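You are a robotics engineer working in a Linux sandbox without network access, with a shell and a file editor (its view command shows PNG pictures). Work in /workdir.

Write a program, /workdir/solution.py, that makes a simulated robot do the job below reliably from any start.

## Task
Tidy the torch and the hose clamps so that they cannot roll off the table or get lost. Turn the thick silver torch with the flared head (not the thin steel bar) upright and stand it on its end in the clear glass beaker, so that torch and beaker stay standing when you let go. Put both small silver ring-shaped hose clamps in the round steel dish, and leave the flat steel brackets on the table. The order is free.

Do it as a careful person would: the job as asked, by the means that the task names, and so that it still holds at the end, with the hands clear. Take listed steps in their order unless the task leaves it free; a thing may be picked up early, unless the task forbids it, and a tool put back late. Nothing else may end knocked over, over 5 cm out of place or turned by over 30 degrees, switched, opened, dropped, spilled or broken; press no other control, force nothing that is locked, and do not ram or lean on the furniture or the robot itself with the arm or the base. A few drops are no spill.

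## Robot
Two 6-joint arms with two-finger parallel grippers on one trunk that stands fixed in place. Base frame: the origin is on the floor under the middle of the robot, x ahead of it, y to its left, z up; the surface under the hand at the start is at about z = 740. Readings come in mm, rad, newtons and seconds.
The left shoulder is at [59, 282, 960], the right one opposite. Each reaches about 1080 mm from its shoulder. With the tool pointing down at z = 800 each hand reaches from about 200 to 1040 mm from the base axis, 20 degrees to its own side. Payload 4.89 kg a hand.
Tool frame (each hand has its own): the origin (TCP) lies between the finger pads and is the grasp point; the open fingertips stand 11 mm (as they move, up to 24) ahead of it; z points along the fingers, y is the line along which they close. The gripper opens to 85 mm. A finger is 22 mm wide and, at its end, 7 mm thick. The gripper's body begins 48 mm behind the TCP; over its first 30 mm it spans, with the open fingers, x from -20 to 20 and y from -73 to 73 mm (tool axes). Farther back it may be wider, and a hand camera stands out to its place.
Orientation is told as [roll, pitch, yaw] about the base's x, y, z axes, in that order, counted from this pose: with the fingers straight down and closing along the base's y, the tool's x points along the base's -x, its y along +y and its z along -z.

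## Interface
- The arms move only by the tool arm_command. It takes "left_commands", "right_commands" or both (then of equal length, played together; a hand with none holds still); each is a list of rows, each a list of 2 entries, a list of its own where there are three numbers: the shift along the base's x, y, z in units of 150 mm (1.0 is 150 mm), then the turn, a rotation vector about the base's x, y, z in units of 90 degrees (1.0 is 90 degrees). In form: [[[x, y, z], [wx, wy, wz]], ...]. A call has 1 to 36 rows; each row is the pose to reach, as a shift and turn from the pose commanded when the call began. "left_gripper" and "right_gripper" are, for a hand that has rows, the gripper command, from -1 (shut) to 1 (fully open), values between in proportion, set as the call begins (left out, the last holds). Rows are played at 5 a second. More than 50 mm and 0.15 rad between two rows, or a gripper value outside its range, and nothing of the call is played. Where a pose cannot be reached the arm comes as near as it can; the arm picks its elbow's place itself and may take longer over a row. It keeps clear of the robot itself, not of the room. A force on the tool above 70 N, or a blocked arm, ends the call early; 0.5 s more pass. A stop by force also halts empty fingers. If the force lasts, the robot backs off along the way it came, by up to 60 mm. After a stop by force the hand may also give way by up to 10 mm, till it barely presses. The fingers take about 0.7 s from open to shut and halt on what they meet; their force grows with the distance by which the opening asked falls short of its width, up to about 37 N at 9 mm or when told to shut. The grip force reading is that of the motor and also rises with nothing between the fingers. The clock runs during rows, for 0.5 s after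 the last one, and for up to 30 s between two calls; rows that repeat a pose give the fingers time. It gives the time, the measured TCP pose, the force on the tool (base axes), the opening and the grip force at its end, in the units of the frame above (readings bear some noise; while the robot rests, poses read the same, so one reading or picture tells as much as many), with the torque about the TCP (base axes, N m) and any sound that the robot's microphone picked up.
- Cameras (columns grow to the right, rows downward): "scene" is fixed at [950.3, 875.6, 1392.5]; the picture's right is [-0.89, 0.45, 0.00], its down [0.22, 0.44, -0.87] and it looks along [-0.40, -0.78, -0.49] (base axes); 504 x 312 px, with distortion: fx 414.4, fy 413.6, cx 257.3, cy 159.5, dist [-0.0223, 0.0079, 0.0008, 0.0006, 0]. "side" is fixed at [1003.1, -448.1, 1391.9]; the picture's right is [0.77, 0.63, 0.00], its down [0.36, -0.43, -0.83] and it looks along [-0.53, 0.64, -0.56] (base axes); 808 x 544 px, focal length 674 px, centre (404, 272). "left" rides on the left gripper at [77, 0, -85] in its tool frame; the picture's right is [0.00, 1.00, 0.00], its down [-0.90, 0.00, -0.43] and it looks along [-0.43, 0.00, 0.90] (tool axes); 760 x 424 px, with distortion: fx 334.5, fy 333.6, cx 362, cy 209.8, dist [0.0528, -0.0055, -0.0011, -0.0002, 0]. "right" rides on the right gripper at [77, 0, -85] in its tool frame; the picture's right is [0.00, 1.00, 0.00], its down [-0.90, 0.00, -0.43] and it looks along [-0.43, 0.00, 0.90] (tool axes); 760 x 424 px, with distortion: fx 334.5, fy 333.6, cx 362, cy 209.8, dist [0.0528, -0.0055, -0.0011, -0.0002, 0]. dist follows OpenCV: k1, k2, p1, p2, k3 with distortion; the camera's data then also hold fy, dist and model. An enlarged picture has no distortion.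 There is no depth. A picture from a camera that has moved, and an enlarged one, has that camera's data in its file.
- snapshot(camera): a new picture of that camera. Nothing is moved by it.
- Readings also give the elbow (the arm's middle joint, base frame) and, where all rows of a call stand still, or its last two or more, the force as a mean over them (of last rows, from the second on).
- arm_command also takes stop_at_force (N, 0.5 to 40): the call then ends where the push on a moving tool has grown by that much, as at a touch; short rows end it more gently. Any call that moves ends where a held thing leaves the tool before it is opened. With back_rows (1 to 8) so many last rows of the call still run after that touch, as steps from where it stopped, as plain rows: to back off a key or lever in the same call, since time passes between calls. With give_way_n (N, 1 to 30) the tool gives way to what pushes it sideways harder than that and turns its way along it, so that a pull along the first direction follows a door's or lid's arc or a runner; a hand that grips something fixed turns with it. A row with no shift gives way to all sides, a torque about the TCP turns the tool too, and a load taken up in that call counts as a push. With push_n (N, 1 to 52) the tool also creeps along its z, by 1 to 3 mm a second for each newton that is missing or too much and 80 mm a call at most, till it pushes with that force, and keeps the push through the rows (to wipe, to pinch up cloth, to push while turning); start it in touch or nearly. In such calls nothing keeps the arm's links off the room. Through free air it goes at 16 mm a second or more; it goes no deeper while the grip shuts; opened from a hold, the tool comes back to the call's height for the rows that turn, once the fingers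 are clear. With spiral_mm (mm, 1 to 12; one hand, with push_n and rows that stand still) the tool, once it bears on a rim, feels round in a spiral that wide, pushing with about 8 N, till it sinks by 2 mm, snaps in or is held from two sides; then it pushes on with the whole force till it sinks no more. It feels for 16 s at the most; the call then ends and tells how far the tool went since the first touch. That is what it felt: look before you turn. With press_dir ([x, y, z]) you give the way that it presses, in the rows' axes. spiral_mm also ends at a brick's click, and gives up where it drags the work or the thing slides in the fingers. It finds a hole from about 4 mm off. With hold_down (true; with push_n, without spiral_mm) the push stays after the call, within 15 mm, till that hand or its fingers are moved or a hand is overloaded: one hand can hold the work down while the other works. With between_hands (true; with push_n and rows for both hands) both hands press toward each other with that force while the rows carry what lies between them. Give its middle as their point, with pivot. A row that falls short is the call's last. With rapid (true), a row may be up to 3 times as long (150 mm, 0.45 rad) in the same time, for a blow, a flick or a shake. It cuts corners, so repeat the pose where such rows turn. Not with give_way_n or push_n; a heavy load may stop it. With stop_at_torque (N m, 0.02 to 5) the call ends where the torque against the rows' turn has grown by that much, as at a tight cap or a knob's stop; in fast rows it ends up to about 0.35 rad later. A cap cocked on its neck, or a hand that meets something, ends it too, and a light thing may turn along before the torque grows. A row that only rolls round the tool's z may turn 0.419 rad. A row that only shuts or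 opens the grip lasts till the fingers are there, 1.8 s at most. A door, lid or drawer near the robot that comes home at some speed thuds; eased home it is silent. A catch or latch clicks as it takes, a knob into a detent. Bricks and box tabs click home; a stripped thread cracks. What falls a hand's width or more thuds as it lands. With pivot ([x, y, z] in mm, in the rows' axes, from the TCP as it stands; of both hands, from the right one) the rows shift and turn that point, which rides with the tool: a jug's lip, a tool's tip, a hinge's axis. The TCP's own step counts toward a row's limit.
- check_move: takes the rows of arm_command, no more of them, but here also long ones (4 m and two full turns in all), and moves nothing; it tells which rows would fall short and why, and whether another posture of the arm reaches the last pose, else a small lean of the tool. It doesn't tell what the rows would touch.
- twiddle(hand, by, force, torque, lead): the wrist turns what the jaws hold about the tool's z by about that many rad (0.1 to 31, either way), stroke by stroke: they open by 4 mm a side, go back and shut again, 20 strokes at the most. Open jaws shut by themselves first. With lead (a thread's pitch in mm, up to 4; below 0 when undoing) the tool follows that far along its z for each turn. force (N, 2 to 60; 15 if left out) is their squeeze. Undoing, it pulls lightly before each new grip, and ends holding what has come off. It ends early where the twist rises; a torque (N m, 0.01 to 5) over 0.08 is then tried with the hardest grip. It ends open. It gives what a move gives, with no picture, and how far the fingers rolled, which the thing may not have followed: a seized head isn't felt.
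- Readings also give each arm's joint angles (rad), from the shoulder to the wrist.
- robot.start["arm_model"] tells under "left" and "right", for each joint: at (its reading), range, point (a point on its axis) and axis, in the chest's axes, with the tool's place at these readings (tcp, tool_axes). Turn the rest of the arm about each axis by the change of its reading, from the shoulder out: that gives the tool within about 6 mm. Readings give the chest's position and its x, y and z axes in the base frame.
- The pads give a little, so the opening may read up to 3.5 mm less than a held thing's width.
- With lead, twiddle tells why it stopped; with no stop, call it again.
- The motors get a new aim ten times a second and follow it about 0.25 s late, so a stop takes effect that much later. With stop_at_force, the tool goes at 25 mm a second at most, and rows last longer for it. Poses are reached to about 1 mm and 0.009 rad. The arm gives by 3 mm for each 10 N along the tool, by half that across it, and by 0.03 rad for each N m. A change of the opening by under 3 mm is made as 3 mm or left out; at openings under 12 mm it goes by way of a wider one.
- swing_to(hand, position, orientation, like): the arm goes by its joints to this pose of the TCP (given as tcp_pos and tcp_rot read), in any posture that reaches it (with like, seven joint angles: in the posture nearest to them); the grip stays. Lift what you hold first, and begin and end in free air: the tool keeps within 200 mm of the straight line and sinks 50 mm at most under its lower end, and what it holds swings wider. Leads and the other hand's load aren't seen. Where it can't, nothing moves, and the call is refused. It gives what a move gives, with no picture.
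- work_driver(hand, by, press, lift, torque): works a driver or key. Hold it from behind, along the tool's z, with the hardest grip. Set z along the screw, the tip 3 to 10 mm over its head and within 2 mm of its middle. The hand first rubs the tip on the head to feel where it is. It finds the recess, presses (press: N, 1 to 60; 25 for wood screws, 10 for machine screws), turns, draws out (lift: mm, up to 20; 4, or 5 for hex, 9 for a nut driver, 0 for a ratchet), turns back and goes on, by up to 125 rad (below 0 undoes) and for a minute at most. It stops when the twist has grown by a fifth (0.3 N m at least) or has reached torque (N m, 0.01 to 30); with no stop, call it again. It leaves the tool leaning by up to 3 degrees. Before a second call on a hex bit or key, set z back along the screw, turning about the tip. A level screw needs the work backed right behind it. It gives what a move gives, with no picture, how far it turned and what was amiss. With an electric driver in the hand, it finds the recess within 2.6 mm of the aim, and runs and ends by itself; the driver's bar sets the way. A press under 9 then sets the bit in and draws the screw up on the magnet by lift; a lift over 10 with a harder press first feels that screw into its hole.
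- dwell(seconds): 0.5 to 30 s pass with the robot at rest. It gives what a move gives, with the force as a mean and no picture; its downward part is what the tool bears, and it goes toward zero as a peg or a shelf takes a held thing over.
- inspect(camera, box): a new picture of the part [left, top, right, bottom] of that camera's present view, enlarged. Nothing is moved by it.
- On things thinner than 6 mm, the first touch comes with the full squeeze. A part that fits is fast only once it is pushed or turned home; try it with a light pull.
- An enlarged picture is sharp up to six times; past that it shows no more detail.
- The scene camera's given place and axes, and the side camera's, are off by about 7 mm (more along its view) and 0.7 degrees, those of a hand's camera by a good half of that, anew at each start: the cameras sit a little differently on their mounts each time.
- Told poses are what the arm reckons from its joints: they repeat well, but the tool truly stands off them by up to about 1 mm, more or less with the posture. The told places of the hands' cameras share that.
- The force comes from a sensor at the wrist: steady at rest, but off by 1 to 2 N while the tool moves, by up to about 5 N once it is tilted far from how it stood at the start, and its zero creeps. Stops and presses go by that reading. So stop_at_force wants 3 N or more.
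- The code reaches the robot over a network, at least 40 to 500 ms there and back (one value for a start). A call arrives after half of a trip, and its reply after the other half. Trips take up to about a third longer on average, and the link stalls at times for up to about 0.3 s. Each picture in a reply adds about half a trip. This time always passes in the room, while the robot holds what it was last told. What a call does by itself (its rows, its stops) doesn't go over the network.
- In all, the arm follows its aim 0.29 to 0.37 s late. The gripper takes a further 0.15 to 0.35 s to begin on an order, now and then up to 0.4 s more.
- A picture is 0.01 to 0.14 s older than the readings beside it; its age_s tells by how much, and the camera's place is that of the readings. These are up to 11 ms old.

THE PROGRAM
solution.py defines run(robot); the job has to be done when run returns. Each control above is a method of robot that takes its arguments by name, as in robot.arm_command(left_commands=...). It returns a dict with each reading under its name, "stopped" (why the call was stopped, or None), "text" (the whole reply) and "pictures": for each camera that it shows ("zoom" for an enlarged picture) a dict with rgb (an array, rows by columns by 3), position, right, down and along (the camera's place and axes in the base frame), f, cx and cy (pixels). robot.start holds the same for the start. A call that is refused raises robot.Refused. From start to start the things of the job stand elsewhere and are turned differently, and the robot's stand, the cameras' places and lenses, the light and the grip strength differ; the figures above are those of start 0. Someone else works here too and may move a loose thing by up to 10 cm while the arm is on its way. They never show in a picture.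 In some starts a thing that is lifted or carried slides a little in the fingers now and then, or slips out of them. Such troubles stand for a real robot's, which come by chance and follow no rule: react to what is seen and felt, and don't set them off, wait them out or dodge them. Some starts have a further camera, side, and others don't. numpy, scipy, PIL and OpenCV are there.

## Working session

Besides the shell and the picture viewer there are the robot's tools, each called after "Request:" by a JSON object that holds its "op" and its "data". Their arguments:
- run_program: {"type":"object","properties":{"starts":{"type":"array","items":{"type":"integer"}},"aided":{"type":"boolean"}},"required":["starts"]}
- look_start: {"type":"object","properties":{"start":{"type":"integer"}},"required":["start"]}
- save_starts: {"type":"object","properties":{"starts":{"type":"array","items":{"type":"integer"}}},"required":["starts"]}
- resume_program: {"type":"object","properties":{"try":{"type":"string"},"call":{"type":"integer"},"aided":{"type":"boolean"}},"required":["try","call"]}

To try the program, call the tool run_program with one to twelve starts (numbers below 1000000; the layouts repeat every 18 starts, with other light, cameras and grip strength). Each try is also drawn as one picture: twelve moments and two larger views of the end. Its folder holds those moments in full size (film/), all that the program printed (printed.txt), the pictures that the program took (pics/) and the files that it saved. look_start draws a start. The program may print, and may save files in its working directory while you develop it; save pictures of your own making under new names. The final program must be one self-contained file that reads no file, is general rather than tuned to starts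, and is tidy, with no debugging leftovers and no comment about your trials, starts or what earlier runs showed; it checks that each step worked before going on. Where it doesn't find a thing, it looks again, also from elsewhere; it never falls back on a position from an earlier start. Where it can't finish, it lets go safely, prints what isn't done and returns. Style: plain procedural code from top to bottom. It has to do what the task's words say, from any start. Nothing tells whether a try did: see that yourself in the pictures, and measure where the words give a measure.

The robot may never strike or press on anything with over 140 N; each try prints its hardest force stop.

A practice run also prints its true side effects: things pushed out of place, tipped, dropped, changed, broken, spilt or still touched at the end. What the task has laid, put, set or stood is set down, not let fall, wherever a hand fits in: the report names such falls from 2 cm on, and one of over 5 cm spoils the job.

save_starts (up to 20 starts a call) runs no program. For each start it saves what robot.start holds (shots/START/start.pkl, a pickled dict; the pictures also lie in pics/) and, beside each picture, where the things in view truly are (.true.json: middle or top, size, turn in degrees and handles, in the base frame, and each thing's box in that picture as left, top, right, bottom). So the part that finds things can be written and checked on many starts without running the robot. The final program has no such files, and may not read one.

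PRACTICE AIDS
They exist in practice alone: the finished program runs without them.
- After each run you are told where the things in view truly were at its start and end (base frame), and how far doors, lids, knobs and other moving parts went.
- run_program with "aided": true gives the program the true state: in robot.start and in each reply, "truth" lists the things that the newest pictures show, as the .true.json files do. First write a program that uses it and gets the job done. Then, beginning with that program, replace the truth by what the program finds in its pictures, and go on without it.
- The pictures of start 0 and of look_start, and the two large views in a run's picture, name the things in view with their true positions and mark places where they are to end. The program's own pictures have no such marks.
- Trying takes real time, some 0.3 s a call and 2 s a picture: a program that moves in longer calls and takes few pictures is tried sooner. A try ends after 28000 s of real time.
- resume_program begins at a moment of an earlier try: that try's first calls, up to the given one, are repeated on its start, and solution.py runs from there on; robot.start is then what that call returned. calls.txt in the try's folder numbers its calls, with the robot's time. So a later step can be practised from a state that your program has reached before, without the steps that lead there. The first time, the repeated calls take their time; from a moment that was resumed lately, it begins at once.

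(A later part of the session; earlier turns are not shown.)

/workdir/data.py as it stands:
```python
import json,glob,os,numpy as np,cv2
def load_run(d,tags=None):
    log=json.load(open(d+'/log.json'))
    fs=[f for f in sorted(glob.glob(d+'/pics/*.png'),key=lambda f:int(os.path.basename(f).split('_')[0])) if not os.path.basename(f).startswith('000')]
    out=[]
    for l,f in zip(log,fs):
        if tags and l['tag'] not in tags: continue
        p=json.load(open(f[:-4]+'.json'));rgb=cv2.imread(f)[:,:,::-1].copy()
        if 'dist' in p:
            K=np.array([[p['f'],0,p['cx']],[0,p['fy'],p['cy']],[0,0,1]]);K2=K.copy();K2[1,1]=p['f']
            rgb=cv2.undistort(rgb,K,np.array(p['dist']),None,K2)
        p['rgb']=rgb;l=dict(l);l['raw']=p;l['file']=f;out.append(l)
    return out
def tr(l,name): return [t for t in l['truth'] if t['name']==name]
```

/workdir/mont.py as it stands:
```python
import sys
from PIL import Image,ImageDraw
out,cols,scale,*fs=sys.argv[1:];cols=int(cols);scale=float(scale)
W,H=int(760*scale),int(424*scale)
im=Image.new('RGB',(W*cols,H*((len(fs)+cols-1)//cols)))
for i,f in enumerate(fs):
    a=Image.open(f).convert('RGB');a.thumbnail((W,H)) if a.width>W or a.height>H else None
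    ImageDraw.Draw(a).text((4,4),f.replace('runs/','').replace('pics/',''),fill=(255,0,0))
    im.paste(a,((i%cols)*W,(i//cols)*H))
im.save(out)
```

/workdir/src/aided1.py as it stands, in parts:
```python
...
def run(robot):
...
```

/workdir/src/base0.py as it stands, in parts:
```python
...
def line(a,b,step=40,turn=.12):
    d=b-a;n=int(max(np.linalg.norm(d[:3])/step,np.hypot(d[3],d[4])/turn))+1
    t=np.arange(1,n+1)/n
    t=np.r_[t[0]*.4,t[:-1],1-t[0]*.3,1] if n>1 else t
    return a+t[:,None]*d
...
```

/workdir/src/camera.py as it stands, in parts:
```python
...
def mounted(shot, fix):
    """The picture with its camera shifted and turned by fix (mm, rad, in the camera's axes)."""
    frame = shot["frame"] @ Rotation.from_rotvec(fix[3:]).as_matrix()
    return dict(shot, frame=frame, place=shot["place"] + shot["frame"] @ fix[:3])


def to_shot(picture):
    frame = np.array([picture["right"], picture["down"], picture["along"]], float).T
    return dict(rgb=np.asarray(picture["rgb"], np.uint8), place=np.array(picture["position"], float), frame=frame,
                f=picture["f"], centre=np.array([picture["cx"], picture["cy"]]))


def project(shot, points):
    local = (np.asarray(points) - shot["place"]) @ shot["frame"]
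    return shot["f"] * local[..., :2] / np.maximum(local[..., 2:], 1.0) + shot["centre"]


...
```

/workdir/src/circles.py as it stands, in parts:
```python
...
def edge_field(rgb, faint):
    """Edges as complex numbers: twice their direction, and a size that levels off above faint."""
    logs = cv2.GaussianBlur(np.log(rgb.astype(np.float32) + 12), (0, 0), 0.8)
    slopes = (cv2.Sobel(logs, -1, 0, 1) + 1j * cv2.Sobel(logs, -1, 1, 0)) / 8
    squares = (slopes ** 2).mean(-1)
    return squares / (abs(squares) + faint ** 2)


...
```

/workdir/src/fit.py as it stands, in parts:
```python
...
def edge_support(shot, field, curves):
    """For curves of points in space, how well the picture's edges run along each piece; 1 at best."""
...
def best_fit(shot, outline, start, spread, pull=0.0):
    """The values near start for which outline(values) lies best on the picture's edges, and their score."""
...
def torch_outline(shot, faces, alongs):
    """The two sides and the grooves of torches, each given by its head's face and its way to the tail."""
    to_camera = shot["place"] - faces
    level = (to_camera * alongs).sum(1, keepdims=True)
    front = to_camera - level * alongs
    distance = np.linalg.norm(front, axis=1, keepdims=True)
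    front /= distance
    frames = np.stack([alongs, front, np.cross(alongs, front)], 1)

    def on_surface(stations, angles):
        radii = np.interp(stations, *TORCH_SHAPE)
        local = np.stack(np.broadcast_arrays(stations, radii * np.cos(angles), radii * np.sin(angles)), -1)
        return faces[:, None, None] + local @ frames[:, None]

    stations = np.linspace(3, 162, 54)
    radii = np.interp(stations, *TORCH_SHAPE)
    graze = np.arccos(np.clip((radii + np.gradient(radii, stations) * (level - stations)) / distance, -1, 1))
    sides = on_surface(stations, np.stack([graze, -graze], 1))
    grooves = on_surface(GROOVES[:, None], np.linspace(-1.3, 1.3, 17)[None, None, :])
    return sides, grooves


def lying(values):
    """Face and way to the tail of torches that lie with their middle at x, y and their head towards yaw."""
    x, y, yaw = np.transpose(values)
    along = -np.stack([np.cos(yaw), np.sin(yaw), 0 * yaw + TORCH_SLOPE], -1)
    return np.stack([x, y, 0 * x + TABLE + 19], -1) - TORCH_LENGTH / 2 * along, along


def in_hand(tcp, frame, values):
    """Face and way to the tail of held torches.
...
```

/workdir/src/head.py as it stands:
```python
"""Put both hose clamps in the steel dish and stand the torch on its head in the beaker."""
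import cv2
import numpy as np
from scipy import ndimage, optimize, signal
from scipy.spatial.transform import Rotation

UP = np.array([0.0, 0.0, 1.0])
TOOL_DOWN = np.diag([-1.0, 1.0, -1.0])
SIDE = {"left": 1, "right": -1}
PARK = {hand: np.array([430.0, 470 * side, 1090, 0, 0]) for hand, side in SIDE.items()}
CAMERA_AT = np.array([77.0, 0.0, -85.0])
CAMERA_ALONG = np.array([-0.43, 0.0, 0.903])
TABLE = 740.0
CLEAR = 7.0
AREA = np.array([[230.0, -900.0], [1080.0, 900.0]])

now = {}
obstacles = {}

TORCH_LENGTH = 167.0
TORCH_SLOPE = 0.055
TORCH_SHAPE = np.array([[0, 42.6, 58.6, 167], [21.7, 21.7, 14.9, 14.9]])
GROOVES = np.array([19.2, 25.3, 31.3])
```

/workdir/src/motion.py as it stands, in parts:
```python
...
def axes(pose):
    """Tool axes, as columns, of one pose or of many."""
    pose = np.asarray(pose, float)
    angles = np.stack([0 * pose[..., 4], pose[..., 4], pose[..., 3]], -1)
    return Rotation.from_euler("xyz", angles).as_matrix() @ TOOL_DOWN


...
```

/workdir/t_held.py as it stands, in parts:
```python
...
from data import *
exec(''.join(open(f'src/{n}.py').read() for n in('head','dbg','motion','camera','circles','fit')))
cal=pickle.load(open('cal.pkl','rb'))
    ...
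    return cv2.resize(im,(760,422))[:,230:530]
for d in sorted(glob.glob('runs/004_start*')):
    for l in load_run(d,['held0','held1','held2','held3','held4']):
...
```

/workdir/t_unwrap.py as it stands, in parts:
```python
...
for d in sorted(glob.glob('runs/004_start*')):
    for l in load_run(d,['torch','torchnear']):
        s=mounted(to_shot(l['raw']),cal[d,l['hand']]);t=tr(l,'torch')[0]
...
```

View /workdir/v/a.png

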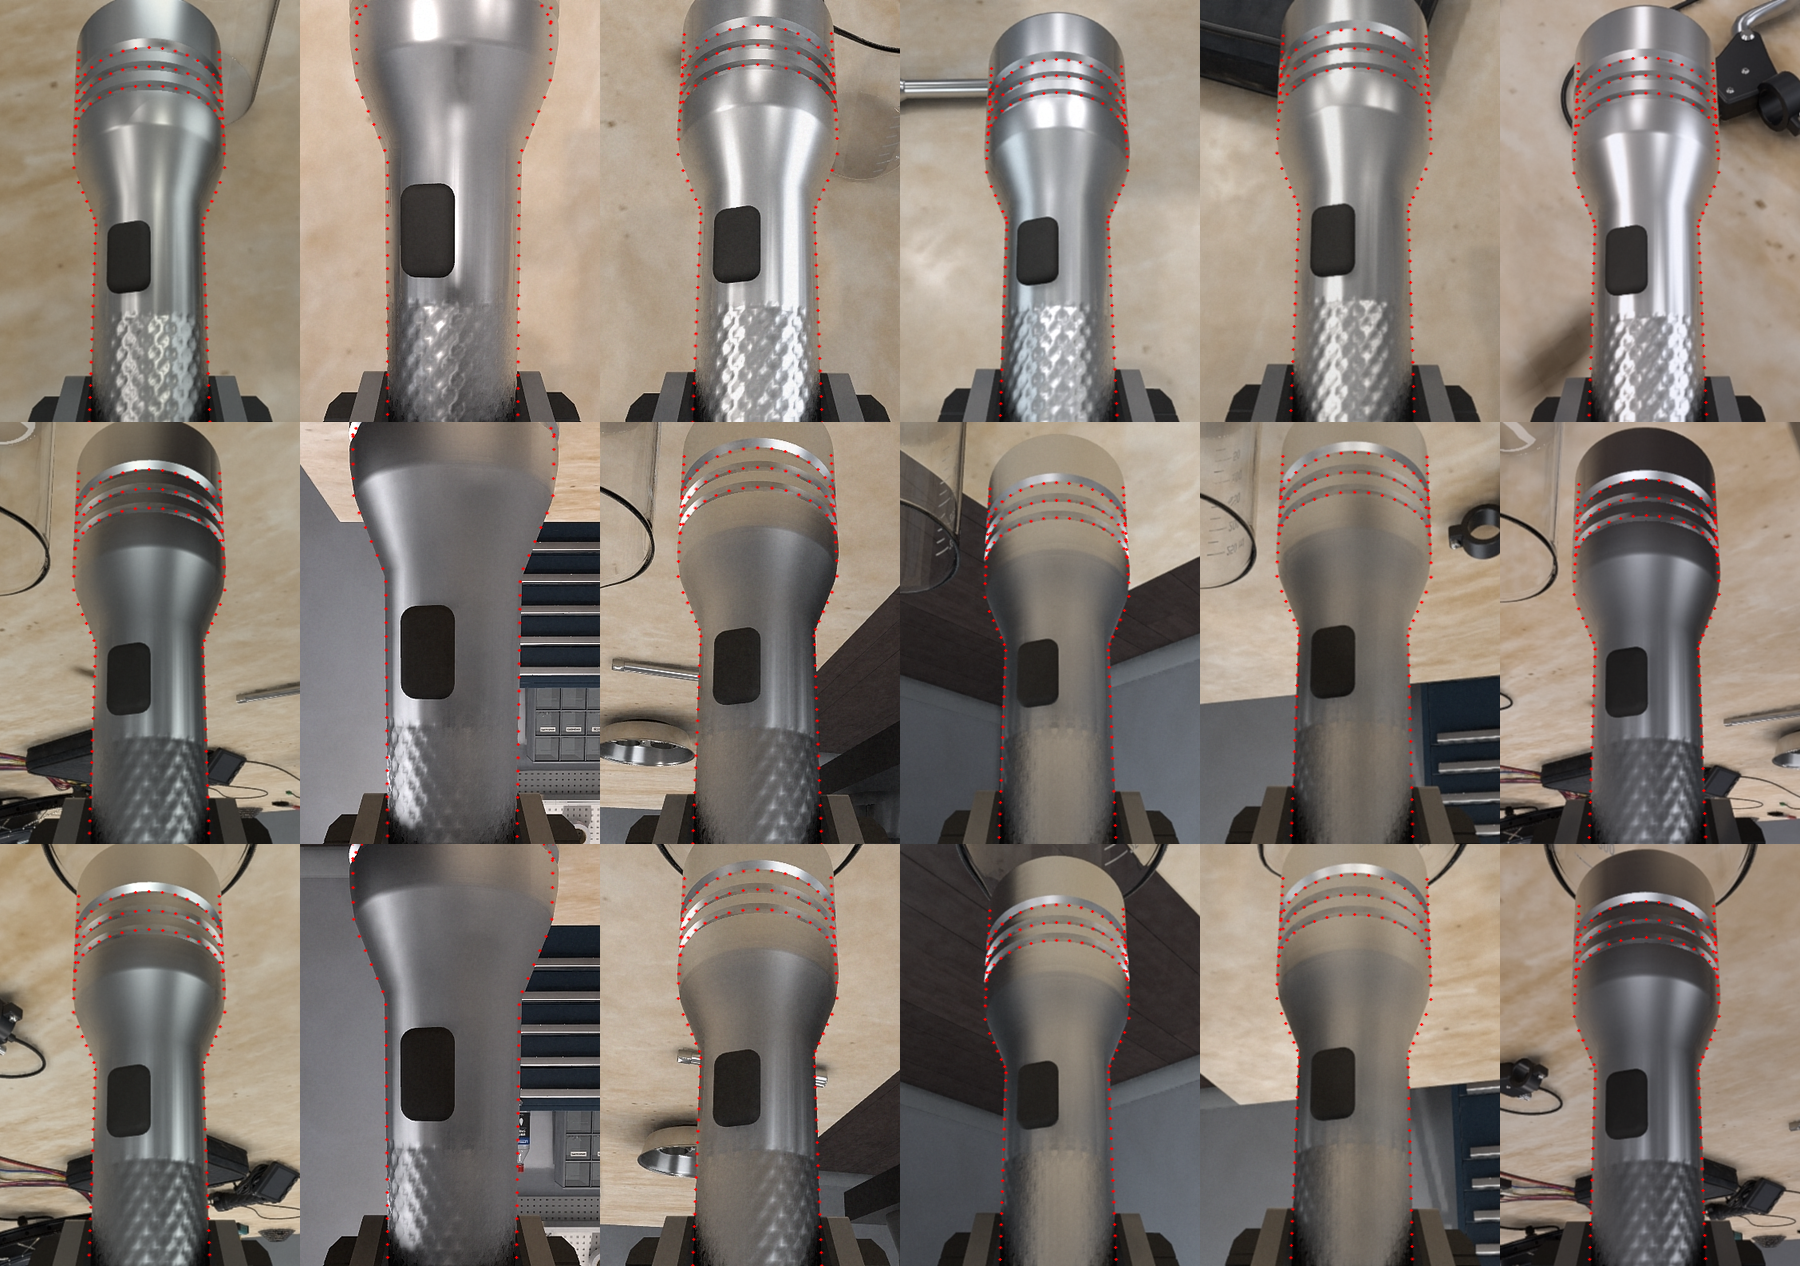

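```bash
cd /workdir; cat > t_unwrap2.py <<'E'
import sys,time,pickle
from data import *
exec(''.join(open(f'src/{n}.py').read() for n in('head','dbg','motion','camera','circles','fit')))
cal=pickle.load(open('cal.pkl','rb'))
rows=[]
for d in ['runs/004_start%d'%i for i in (1,2,3,5,6)]:
    ims=[];L=load_run(d,['held0','held1','held2','held3','held4']);th=L[0]['rot'][1];lean=th-np.pi/2-.055
    offs=[]
    for l in L:
        fr=Rotation.from_euler('xyz',l['rot']).as_matrix()@TOOL_DOWN;U=fr@axes([0,0,0,0,lean]).T
        offs.append(U.T@(np.array(tr(l,'torch')[0]['centre'])-l['pos']))
    print(d,np.round(offs,1).tolist(),L[0]['pos'][2]);o=np.mean(offs[1:],0)
    for l in L[1:]:
        s=mounted(to_shot(l['raw']),cal[d,l['hand']])
        fr=Rotation.from_euler('xyz',l['rot']).as_matrix()@TOOL_DOWN;tcp=np.array(l['pos'])
        b,sc=best_fit(s,lambda v:torch_outline(s,*in_hand(tcp,fr,v)),[lean,o[0],0,83.5-o[2]],[1e-4,1e-3,2,1e-3])
        F,A=in_hand(tcp,fr,b[None]);F=F[0];A=A[0]
        tc=s['place']-F;f=tc-(tc@A)*A;D=np.linalg.norm(f);f/=D;sd=np.cross(A,f)
        st=np.arange(-6,124,1/12)[None,:];w=np.arange(-25,25,.2)[:,None]
        r=np.interp(st,*TORCH_SHAPE)
        hgt=np.sqrt(np.maximum(r**2-w**2,(r*r/D)**2))
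        P=F+st[...,None]*A+w[...,None]*sd+hgt[...,None]*f
        ims.append(cv2.remap(s['rgb'],project(s,P).astype(np.float32),None,cv2.INTER_CUBIC))
    E_=np.repeat(np.mean([abs(edge_field(i,.008)) for i in ims],0)[...,None]*255,3,2).astype(np.uint8).copy()
    for s_ in range(0,121,5):
        x=int((s_+6)*12);cv2.line(E_,(x,0),(x,25),(255,0,0));cv2.putText(E_,str(s_),(x+2,22),0,.4,(255,255,0))
    for w in(-22,-15,15,22):
        y=int((w+25)*5)
        for x in range(0,1560,120):cv2.line(E_,(x,y),(x+30,y),(255,0,0))
    rows.append(E_)
cv2.imwrite('v/a.png',np.concatenate(rows,0)[:,:,::-1])
E
python t_unwrap2.py
```

```text
runs/004_start1 [[7.3, -1.2, -41.4], [7.2, -0.7, -42.4], [6.5, -0.3, -41.7], [6.4, -0.4, -41.2], [6.4, -0.7, -42.1]] 767.0
runs/004_start2 [[8.6, -0.6, -42.3], [8.3, -0.6, -42.1], [8.2, -0.5, -41.9], [8.5, -0.5, -42.3], [8.5, -0.6, -42.1]] 768.3
runs/004_start3 [[7.2, -0.1, -41.3], [7.0, -0.7, -41.4], [7.5, -0.4, -41.5], [7.0, 0.0, -41.4], [7.1, -0.3, -41.4]] 766.9
runs/004_start5 [[6.6, -0.7, -42.2], [7.1, -0.8, -42.3], [7.2, -1.3, -42.1], [6.2, -1.2, -41.9], [6.6, -1.2, -42.5]] 766.3
runs/004_start6 [[6.8, -1.0, -42.2], [6.4, -0.5, -42.5], [7.0, -0.7, -42.1], [6.5, -0.3, -41.9], [7.3, -0.6, -41.0]] 766.5
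```

View /workdir/v/a.png

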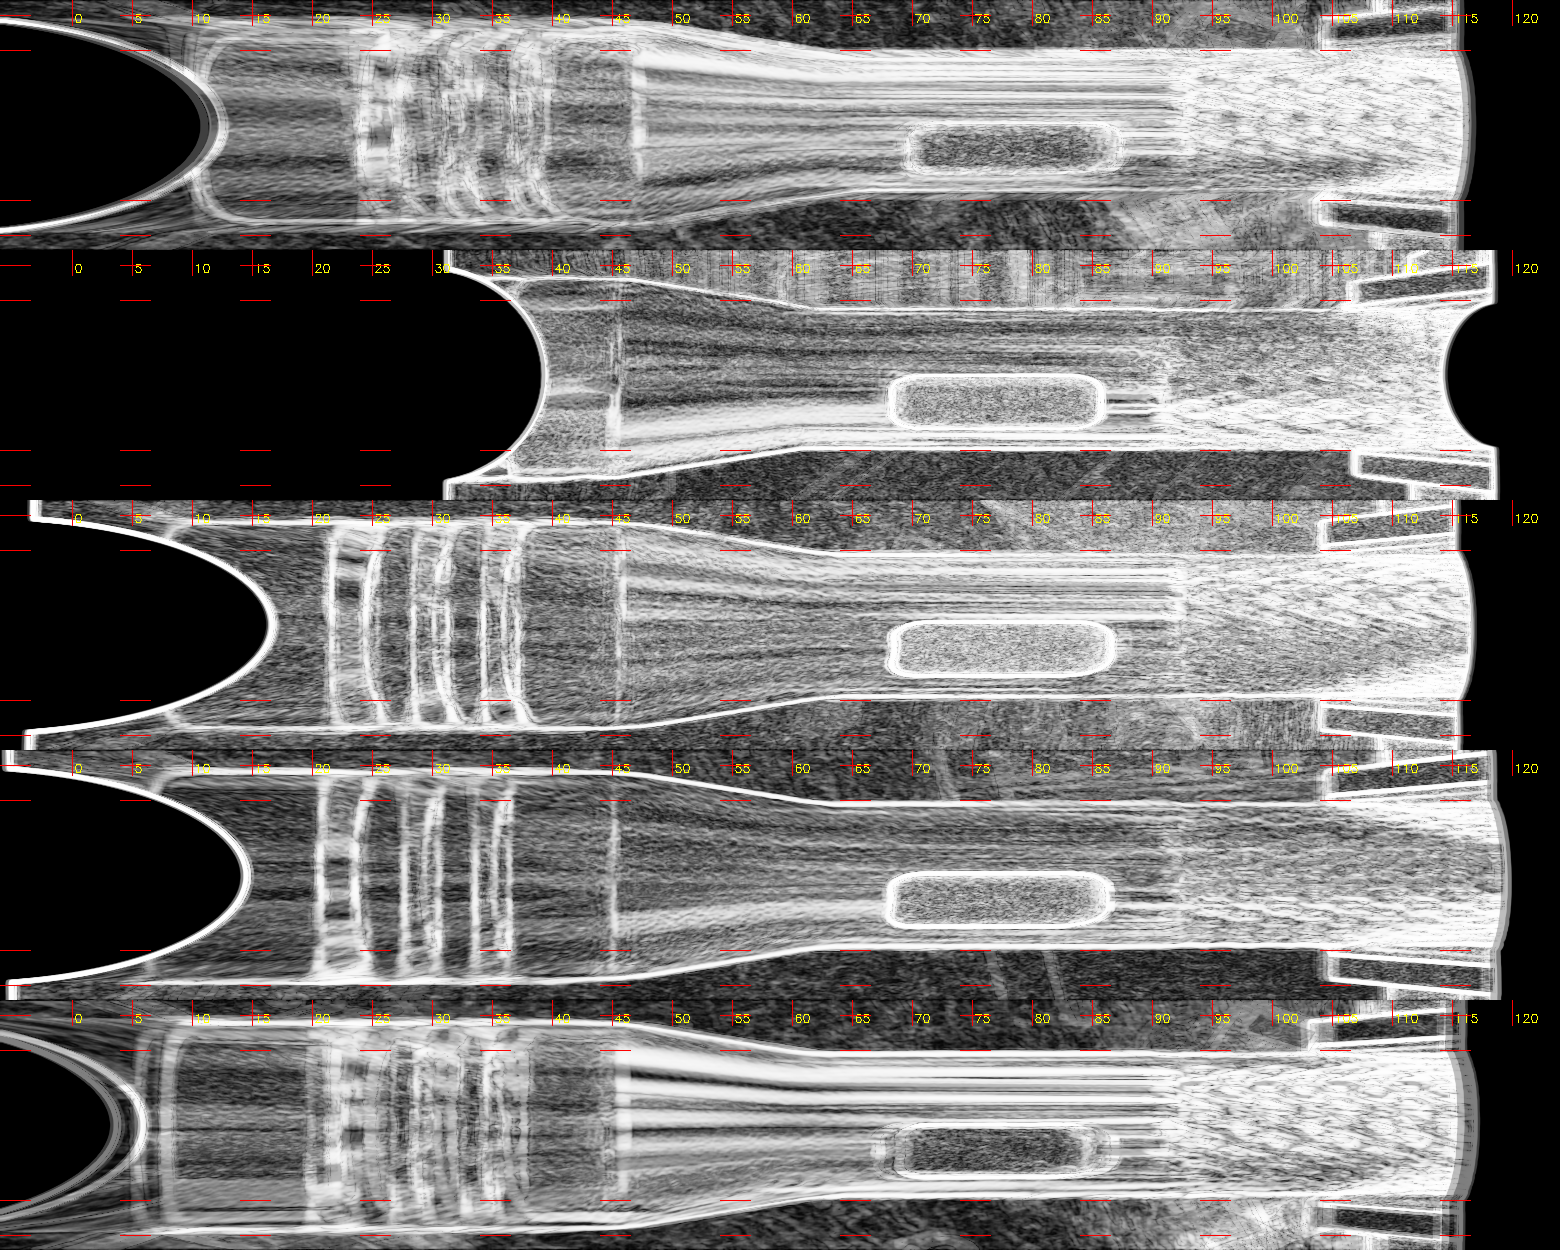

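```bash
cd /workdir; cat > t_st.py <<'E'
import sys,time,pickle
from data import *
exec(''.join(open(f'src/{n}.py').read() for n in('head','dbg','motion','camera','circles','fit')))
cal=pickle.load(open('cal.pkl','rb'))
G0=GROOVES.copy();st=np.arange(0,168,.2);img=[]
def prof(s,F,A):
    global GROOVES
    GROOVES=st;c=torch_outline(s,F,A)[1];GROOVES=G0
    return edge_support(s,edge_field(s['rgb'],.015),c)[0].mean(1)
H=[];Ly=[]
for d in ['runs/004_start%d'%i for i in (1,3,5,6)]:
    L=load_run(d,['held0','held1','held2','held3','held4']);th=L[0]['rot'][1];lean=th-np.pi/2-.055
    for l in L:
        s=mounted(to_shot(l['raw']),cal[d,l['hand']])
        fr=Rotation.from_euler('xyz',l['rot']).as_matrix()@TOOL_DOWN;tcp=np.array(l['pos'])
        H.append(prof(s,*in_hand(tcp,fr,np.array([[lean,9.6,0,125.4]]))))
for d in sorted(glob.glob('runs/004_start*')):
    for l in load_run(d,['torch','torchnear']):
        s=mounted(to_shot(l['raw']),cal[d,l['hand']]);t=tr(l,'torch')[0]
        b,sc=best_fit(s,lambda v:torch_outline(s,*lying(v)),np.r_[t['centre'][:2],np.radians(t['yaw'])],[5,5,.05])
        Ly.append(prof(s,*lying(b[None])))
for name,X in(('held',H),('lying',Ly)):
    X=np.array(X);ref=X[len(X)//2].clip(0)
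    for it in range(4):
        sh=[max(range(-15,16),key=lambda k:(np.roll(x.clip(0),k)*ref)[50:480].sum()) for x in X]
        sh=np.array(sh)-int(np.median(sh));Y=np.array([np.roll(x,k) for x,k in zip(X,sh)]);ref=Y.mean(0).clip(0)
    print(name,sh*.2);m=Y.mean(0)
    print([(round(float(st[i]),1),round(float(m[i]),2)) for i in signal.find_peaks(m,prominence=.08,height=.05)[0]])
    img.append(np.repeat(np.repeat(np.r_[Y,[m]*3],10,0),2,1))
cv2.imwrite('v/a.png',(np.concatenate(img)*200+55).clip(0,255).astype(np.uint8))
E
python t_st.py
```

```text
held [-1.  -0.8 -1.2 -2.2 -2.   0.2 -0.2 -0.2  0.  -0.2  1.8  1.6  1.8  1.6
  1.8  2.   2.2  1.8  0.  -0.2]
[(4.4, 0.3), (19.0, 0.53), (22.2, 0.52), (26.4, 0.53), (28.0, 0.57), (32.2, 0.55), (33.8, 0.55), (44.0, 0.27)]
lying [-0.2 -0.2  0.   0.2  0.   0.2  0.2  0.   0.  -0.2  0.   0.   0.   0. ]
[(3.0, 0.84), (18.2, 0.59), (20.4, 0.32), (25.2, 0.87), (26.8, 0.69), (31.2, 0.86), (32.8, 0.69), (164.0, 0.43)]
```

View /workdir/v/a.png

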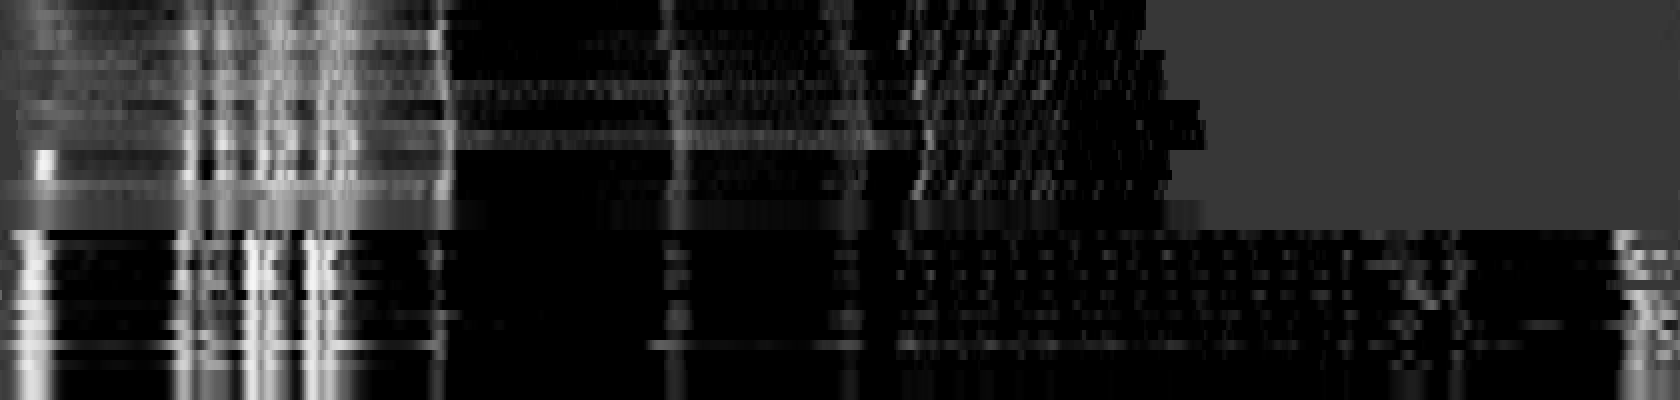

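```bash
cd /workdir; sed -i 's/^GROOVES.*/GROOVES = np.array([2.8, 17.8, 20.8, 25.0, 26.6, 30.9, 32.5, 43.0, 66.8, 84.5])/' src/head.py; sed -i 's/np.linspace(-1.3, 1.3, 17)/np.linspace(-1.3, 1.3, 12)/' src/fit.py; python t_torch.py
cat > t_held.py <<'E'
import sys,time,pickle
from data import *
exec(''.join(open(f'src/{n}.py').read() for n in('head','dbg','motion','camera','circles','fit')))
cal=pickle.load(open('cal.pkl','rb'));rng=np.random.default_rng(0)
pull=float(sys.argv[1])
for d in sorted(glob.glob('runs/004_start*')):
    for l in load_run(d,['held0','held1','held3','held4']):
        s=mounted(to_shot(l['raw']),cal[d,l['hand']]);t=tr(l,'torch')[0]
        if l['tag']=='held0': th=l['rot'][1];z=l['pos'][2];continue
        P=np.array([th-np.pi/2-.055,z-757,0,125.5])
        fr=Rotation.from_euler('xyz',l['rot']).as_matrix()@TOOL_DOWN;tcp=np.array(l['pos'])
        out=lambda v:torch_outline(s,*in_hand(tcp,fr,v));res=[]
        for dl,dd in((0,0),(.1,0),(-.1,6),(0,-8),(.12,7)):
            b,sc=best_fit(s,out,P+[dl,0,0,dd],[.2,4,2,14],pull)
            F,A=in_hand(tcp,fr,b[None]);U=fr@axes([0,0,0,0,P[0]]).T
            f=U.T@(F[0]-tcp)-[P[1],0,-125.5]
            res.append('%5.1f %5.1f %5.1f'%(np.degrees(b[0]-P[0]),f[0],f[2]))
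        print(d[-2:],l['tag'],' |'.join(res),round(sc,2),t['tilt'])
E
python t_held.py 0.005
```

```text
t1 torch 762.0 0 along -1.9 across 1.1 yaw 0.9 0.38 0.19 0.4
t1 torchnear 762.0 0 along -1.0 across -0.1 yaw 0.8 0.53 0.18 0.37
t2 torch 762.0 0 along 0.0 across 0.5 yaw 0.6 0.54 0.16 0.37
t2 torchnear 762.0 0 along -0.4 across 0.3 yaw 0.6 0.51 0.2 0.38
t3 torch 762.0 0 along 0.1 across -0.8 yaw 0.5 0.53 0.14 0.39
t3 torchnear 762.0 0 along -0.2 across -1.2 yaw 0.5 0.57 0.2 0.4
t4 torch 762.0 0 along 2.8 across -0.2 yaw 0.5 0.4 0.22 0.39
t4 torchnear 762.0 0 along 2.1 across -1.4 yaw 0.9 0.52 0.18 0.38
t5 torch 762.0 0 along 0.7 across -0.7 yaw 1.1 0.53 0.17 0.38
t5 torchnear 762.0 0 along 0.3 across -0.7 yaw 1.0 0.55 0.18 0.37
t6 torch 762.0 0 along 1.2 across -0.5 yaw 0.8 0.5 0.2 0.38
t6 torchnear 762.0 0 along 1.5 across -1.2 yaw 0.9 0.61 0.22 0.37
t6 torch 762.0 0 along 1.2 across -0.8 yaw 0.9 0.51 0.22 0.36
t6 torchnear 762.0 0 along 1.2 across -1.0 yaw 0.8 0.53 0.19 0.36
t1 held1  -0.1   1.7   0.1 | -0.2   1.7   0.1 | -0.3   1.6   0.1 | -0.2   1.6   0.2 | -0.4   1.7   0.1 0.44 0
t1 held3  -0.1   2.3   0.9 | -0.2   2.4   0.7 | -0.3   2.2   0.8 | -0.4   2.2   0.8 | -0.3   2.3   0.8 0.54 94
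t1 held4  -0.3   2.7   0.2 | -0.4   2.7   0.2 | -0.4   2.8   0.1 | -0.3   2.7   0.3 | -0.4   2.6   0.1 0.5 93
t2 held1  -0.8   1.0   0.6 | 16.5  37.8  -2.9 | -0.9   1.0   0.6 | -1.0   0.8   0.6 | 16.5  37.6  -2.8 0.19 1
t2 held3   0.2   1.7   0.6 | -0.3   1.4   0.5 | -0.3   1.4   0.5 | -0.3   1.5   0.5 | -0.2   1.5   0.5 0.23 93
t2 held4   1.3   3.5   0.9 | -0.6   1.1   0.6 | -0.6   1.0   0.6 | -0.6   1.0   0.7 |  2.3   4.8   0.8 0.2 93
t3 held1  -0.3  -0.1   1.1 | -0.2  -0.2   1.3 | -0.2  -0.2   1.2 | -0.3  -0.3   1.3 | -0.3  -0.1   1.1 0.44 0
t3 held3  -0.9  -1.1   1.5 | -0.9  -1.1   1.5 | -0.5  -1.0   1.8 | -0.5  -0.9   1.7 | -0.4  -0.9   1.8 0.47 94
t3 held4  -0.9  -0.9   1.4 | -0.8  -0.8   1.5 | -0.7  -0.8   1.5 | -1.0  -0.9   1.4 | -0.6  -0.6   1.4 0.46 94
t4 held1   2.3   7.4  -3.0 |  2.7   7.6  -2.9 |  2.6   7.6  -2.9 |  2.7   7.6  -2.9 |  2.4   7.5  -3.0 0.54 4
t4 held3   3.6   5.1   1.5 |  3.5   6.6  -0.1 |  3.2   6.4  -0.1 |  3.5   5.0   1.5 |  3.3   5.0   1.3 0.49 97
t4 held4   2.8   6.6  -0.5 |  2.9   6.7  -0.5 |  2.7   6.4  -0.3 |  2.7   6.5  -0.4 |  2.8   6.6  -0.4 0.5 97
t5 held1  -0.4  -0.7   0.5 | -0.3  -0.6   0.5 | -0.6  -0.7   0.4 | -0.5  -0.7   0.4 | -0.5  -0.7   0.5 0.45 0
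t5 held3  -0.6  -0.9   0.5 | -0.8  -1.0   0.5 | -0.6  -0.9   0.5 | -0.7  -1.1   0.5 | -0.5  -1.0   0.6 0.51 93
t5 held4  -1.0  -1.0   0.1 | -0.8  -0.8   0.1 | -0.7  -0.8   0.2 | -0.8  -0.9   0.1 | -0.8  -0.8   0.1 0.51 93
t6 held1  -0.5   1.0  -2.1 | -0.4   1.1  -2.1 | -0.4   1.2  -2.1 | -0.0  -0.2  -0.5 |  0.2  -0.1  -0.5 0.46 0
t6 held3  -0.6   1.3  -0.2 | -0.2   1.3   0.0 | -0.6   1.3  -0.2 | -0.5   1.3  -0.2 | -0.5   1.4  -0.2 0.58 93
t6 held4  -0.6   1.8  -0.4 | -0.8   1.6  -0.5 | -0.6   1.7  -0.4 | -0.7   1.7  -0.4 | -0.5   1.8  -0.4 0.53 93
```

```bash
cd /workdir; python - <<'E'
from data import *
import subprocess
fs=[]
for d in sorted(glob.glob('runs/004_start*'))[:4]:
    L=load_run(d,['ring','ringnear','indish','farz'])
    for t in('farz','ring','indish'): fs.append([l for l in L if l['tag']==t][-1]['file'])
subprocess.run(['python','mont.py','v/a.png','3','0.75']+fs)
E
```

```text
(no output)
```

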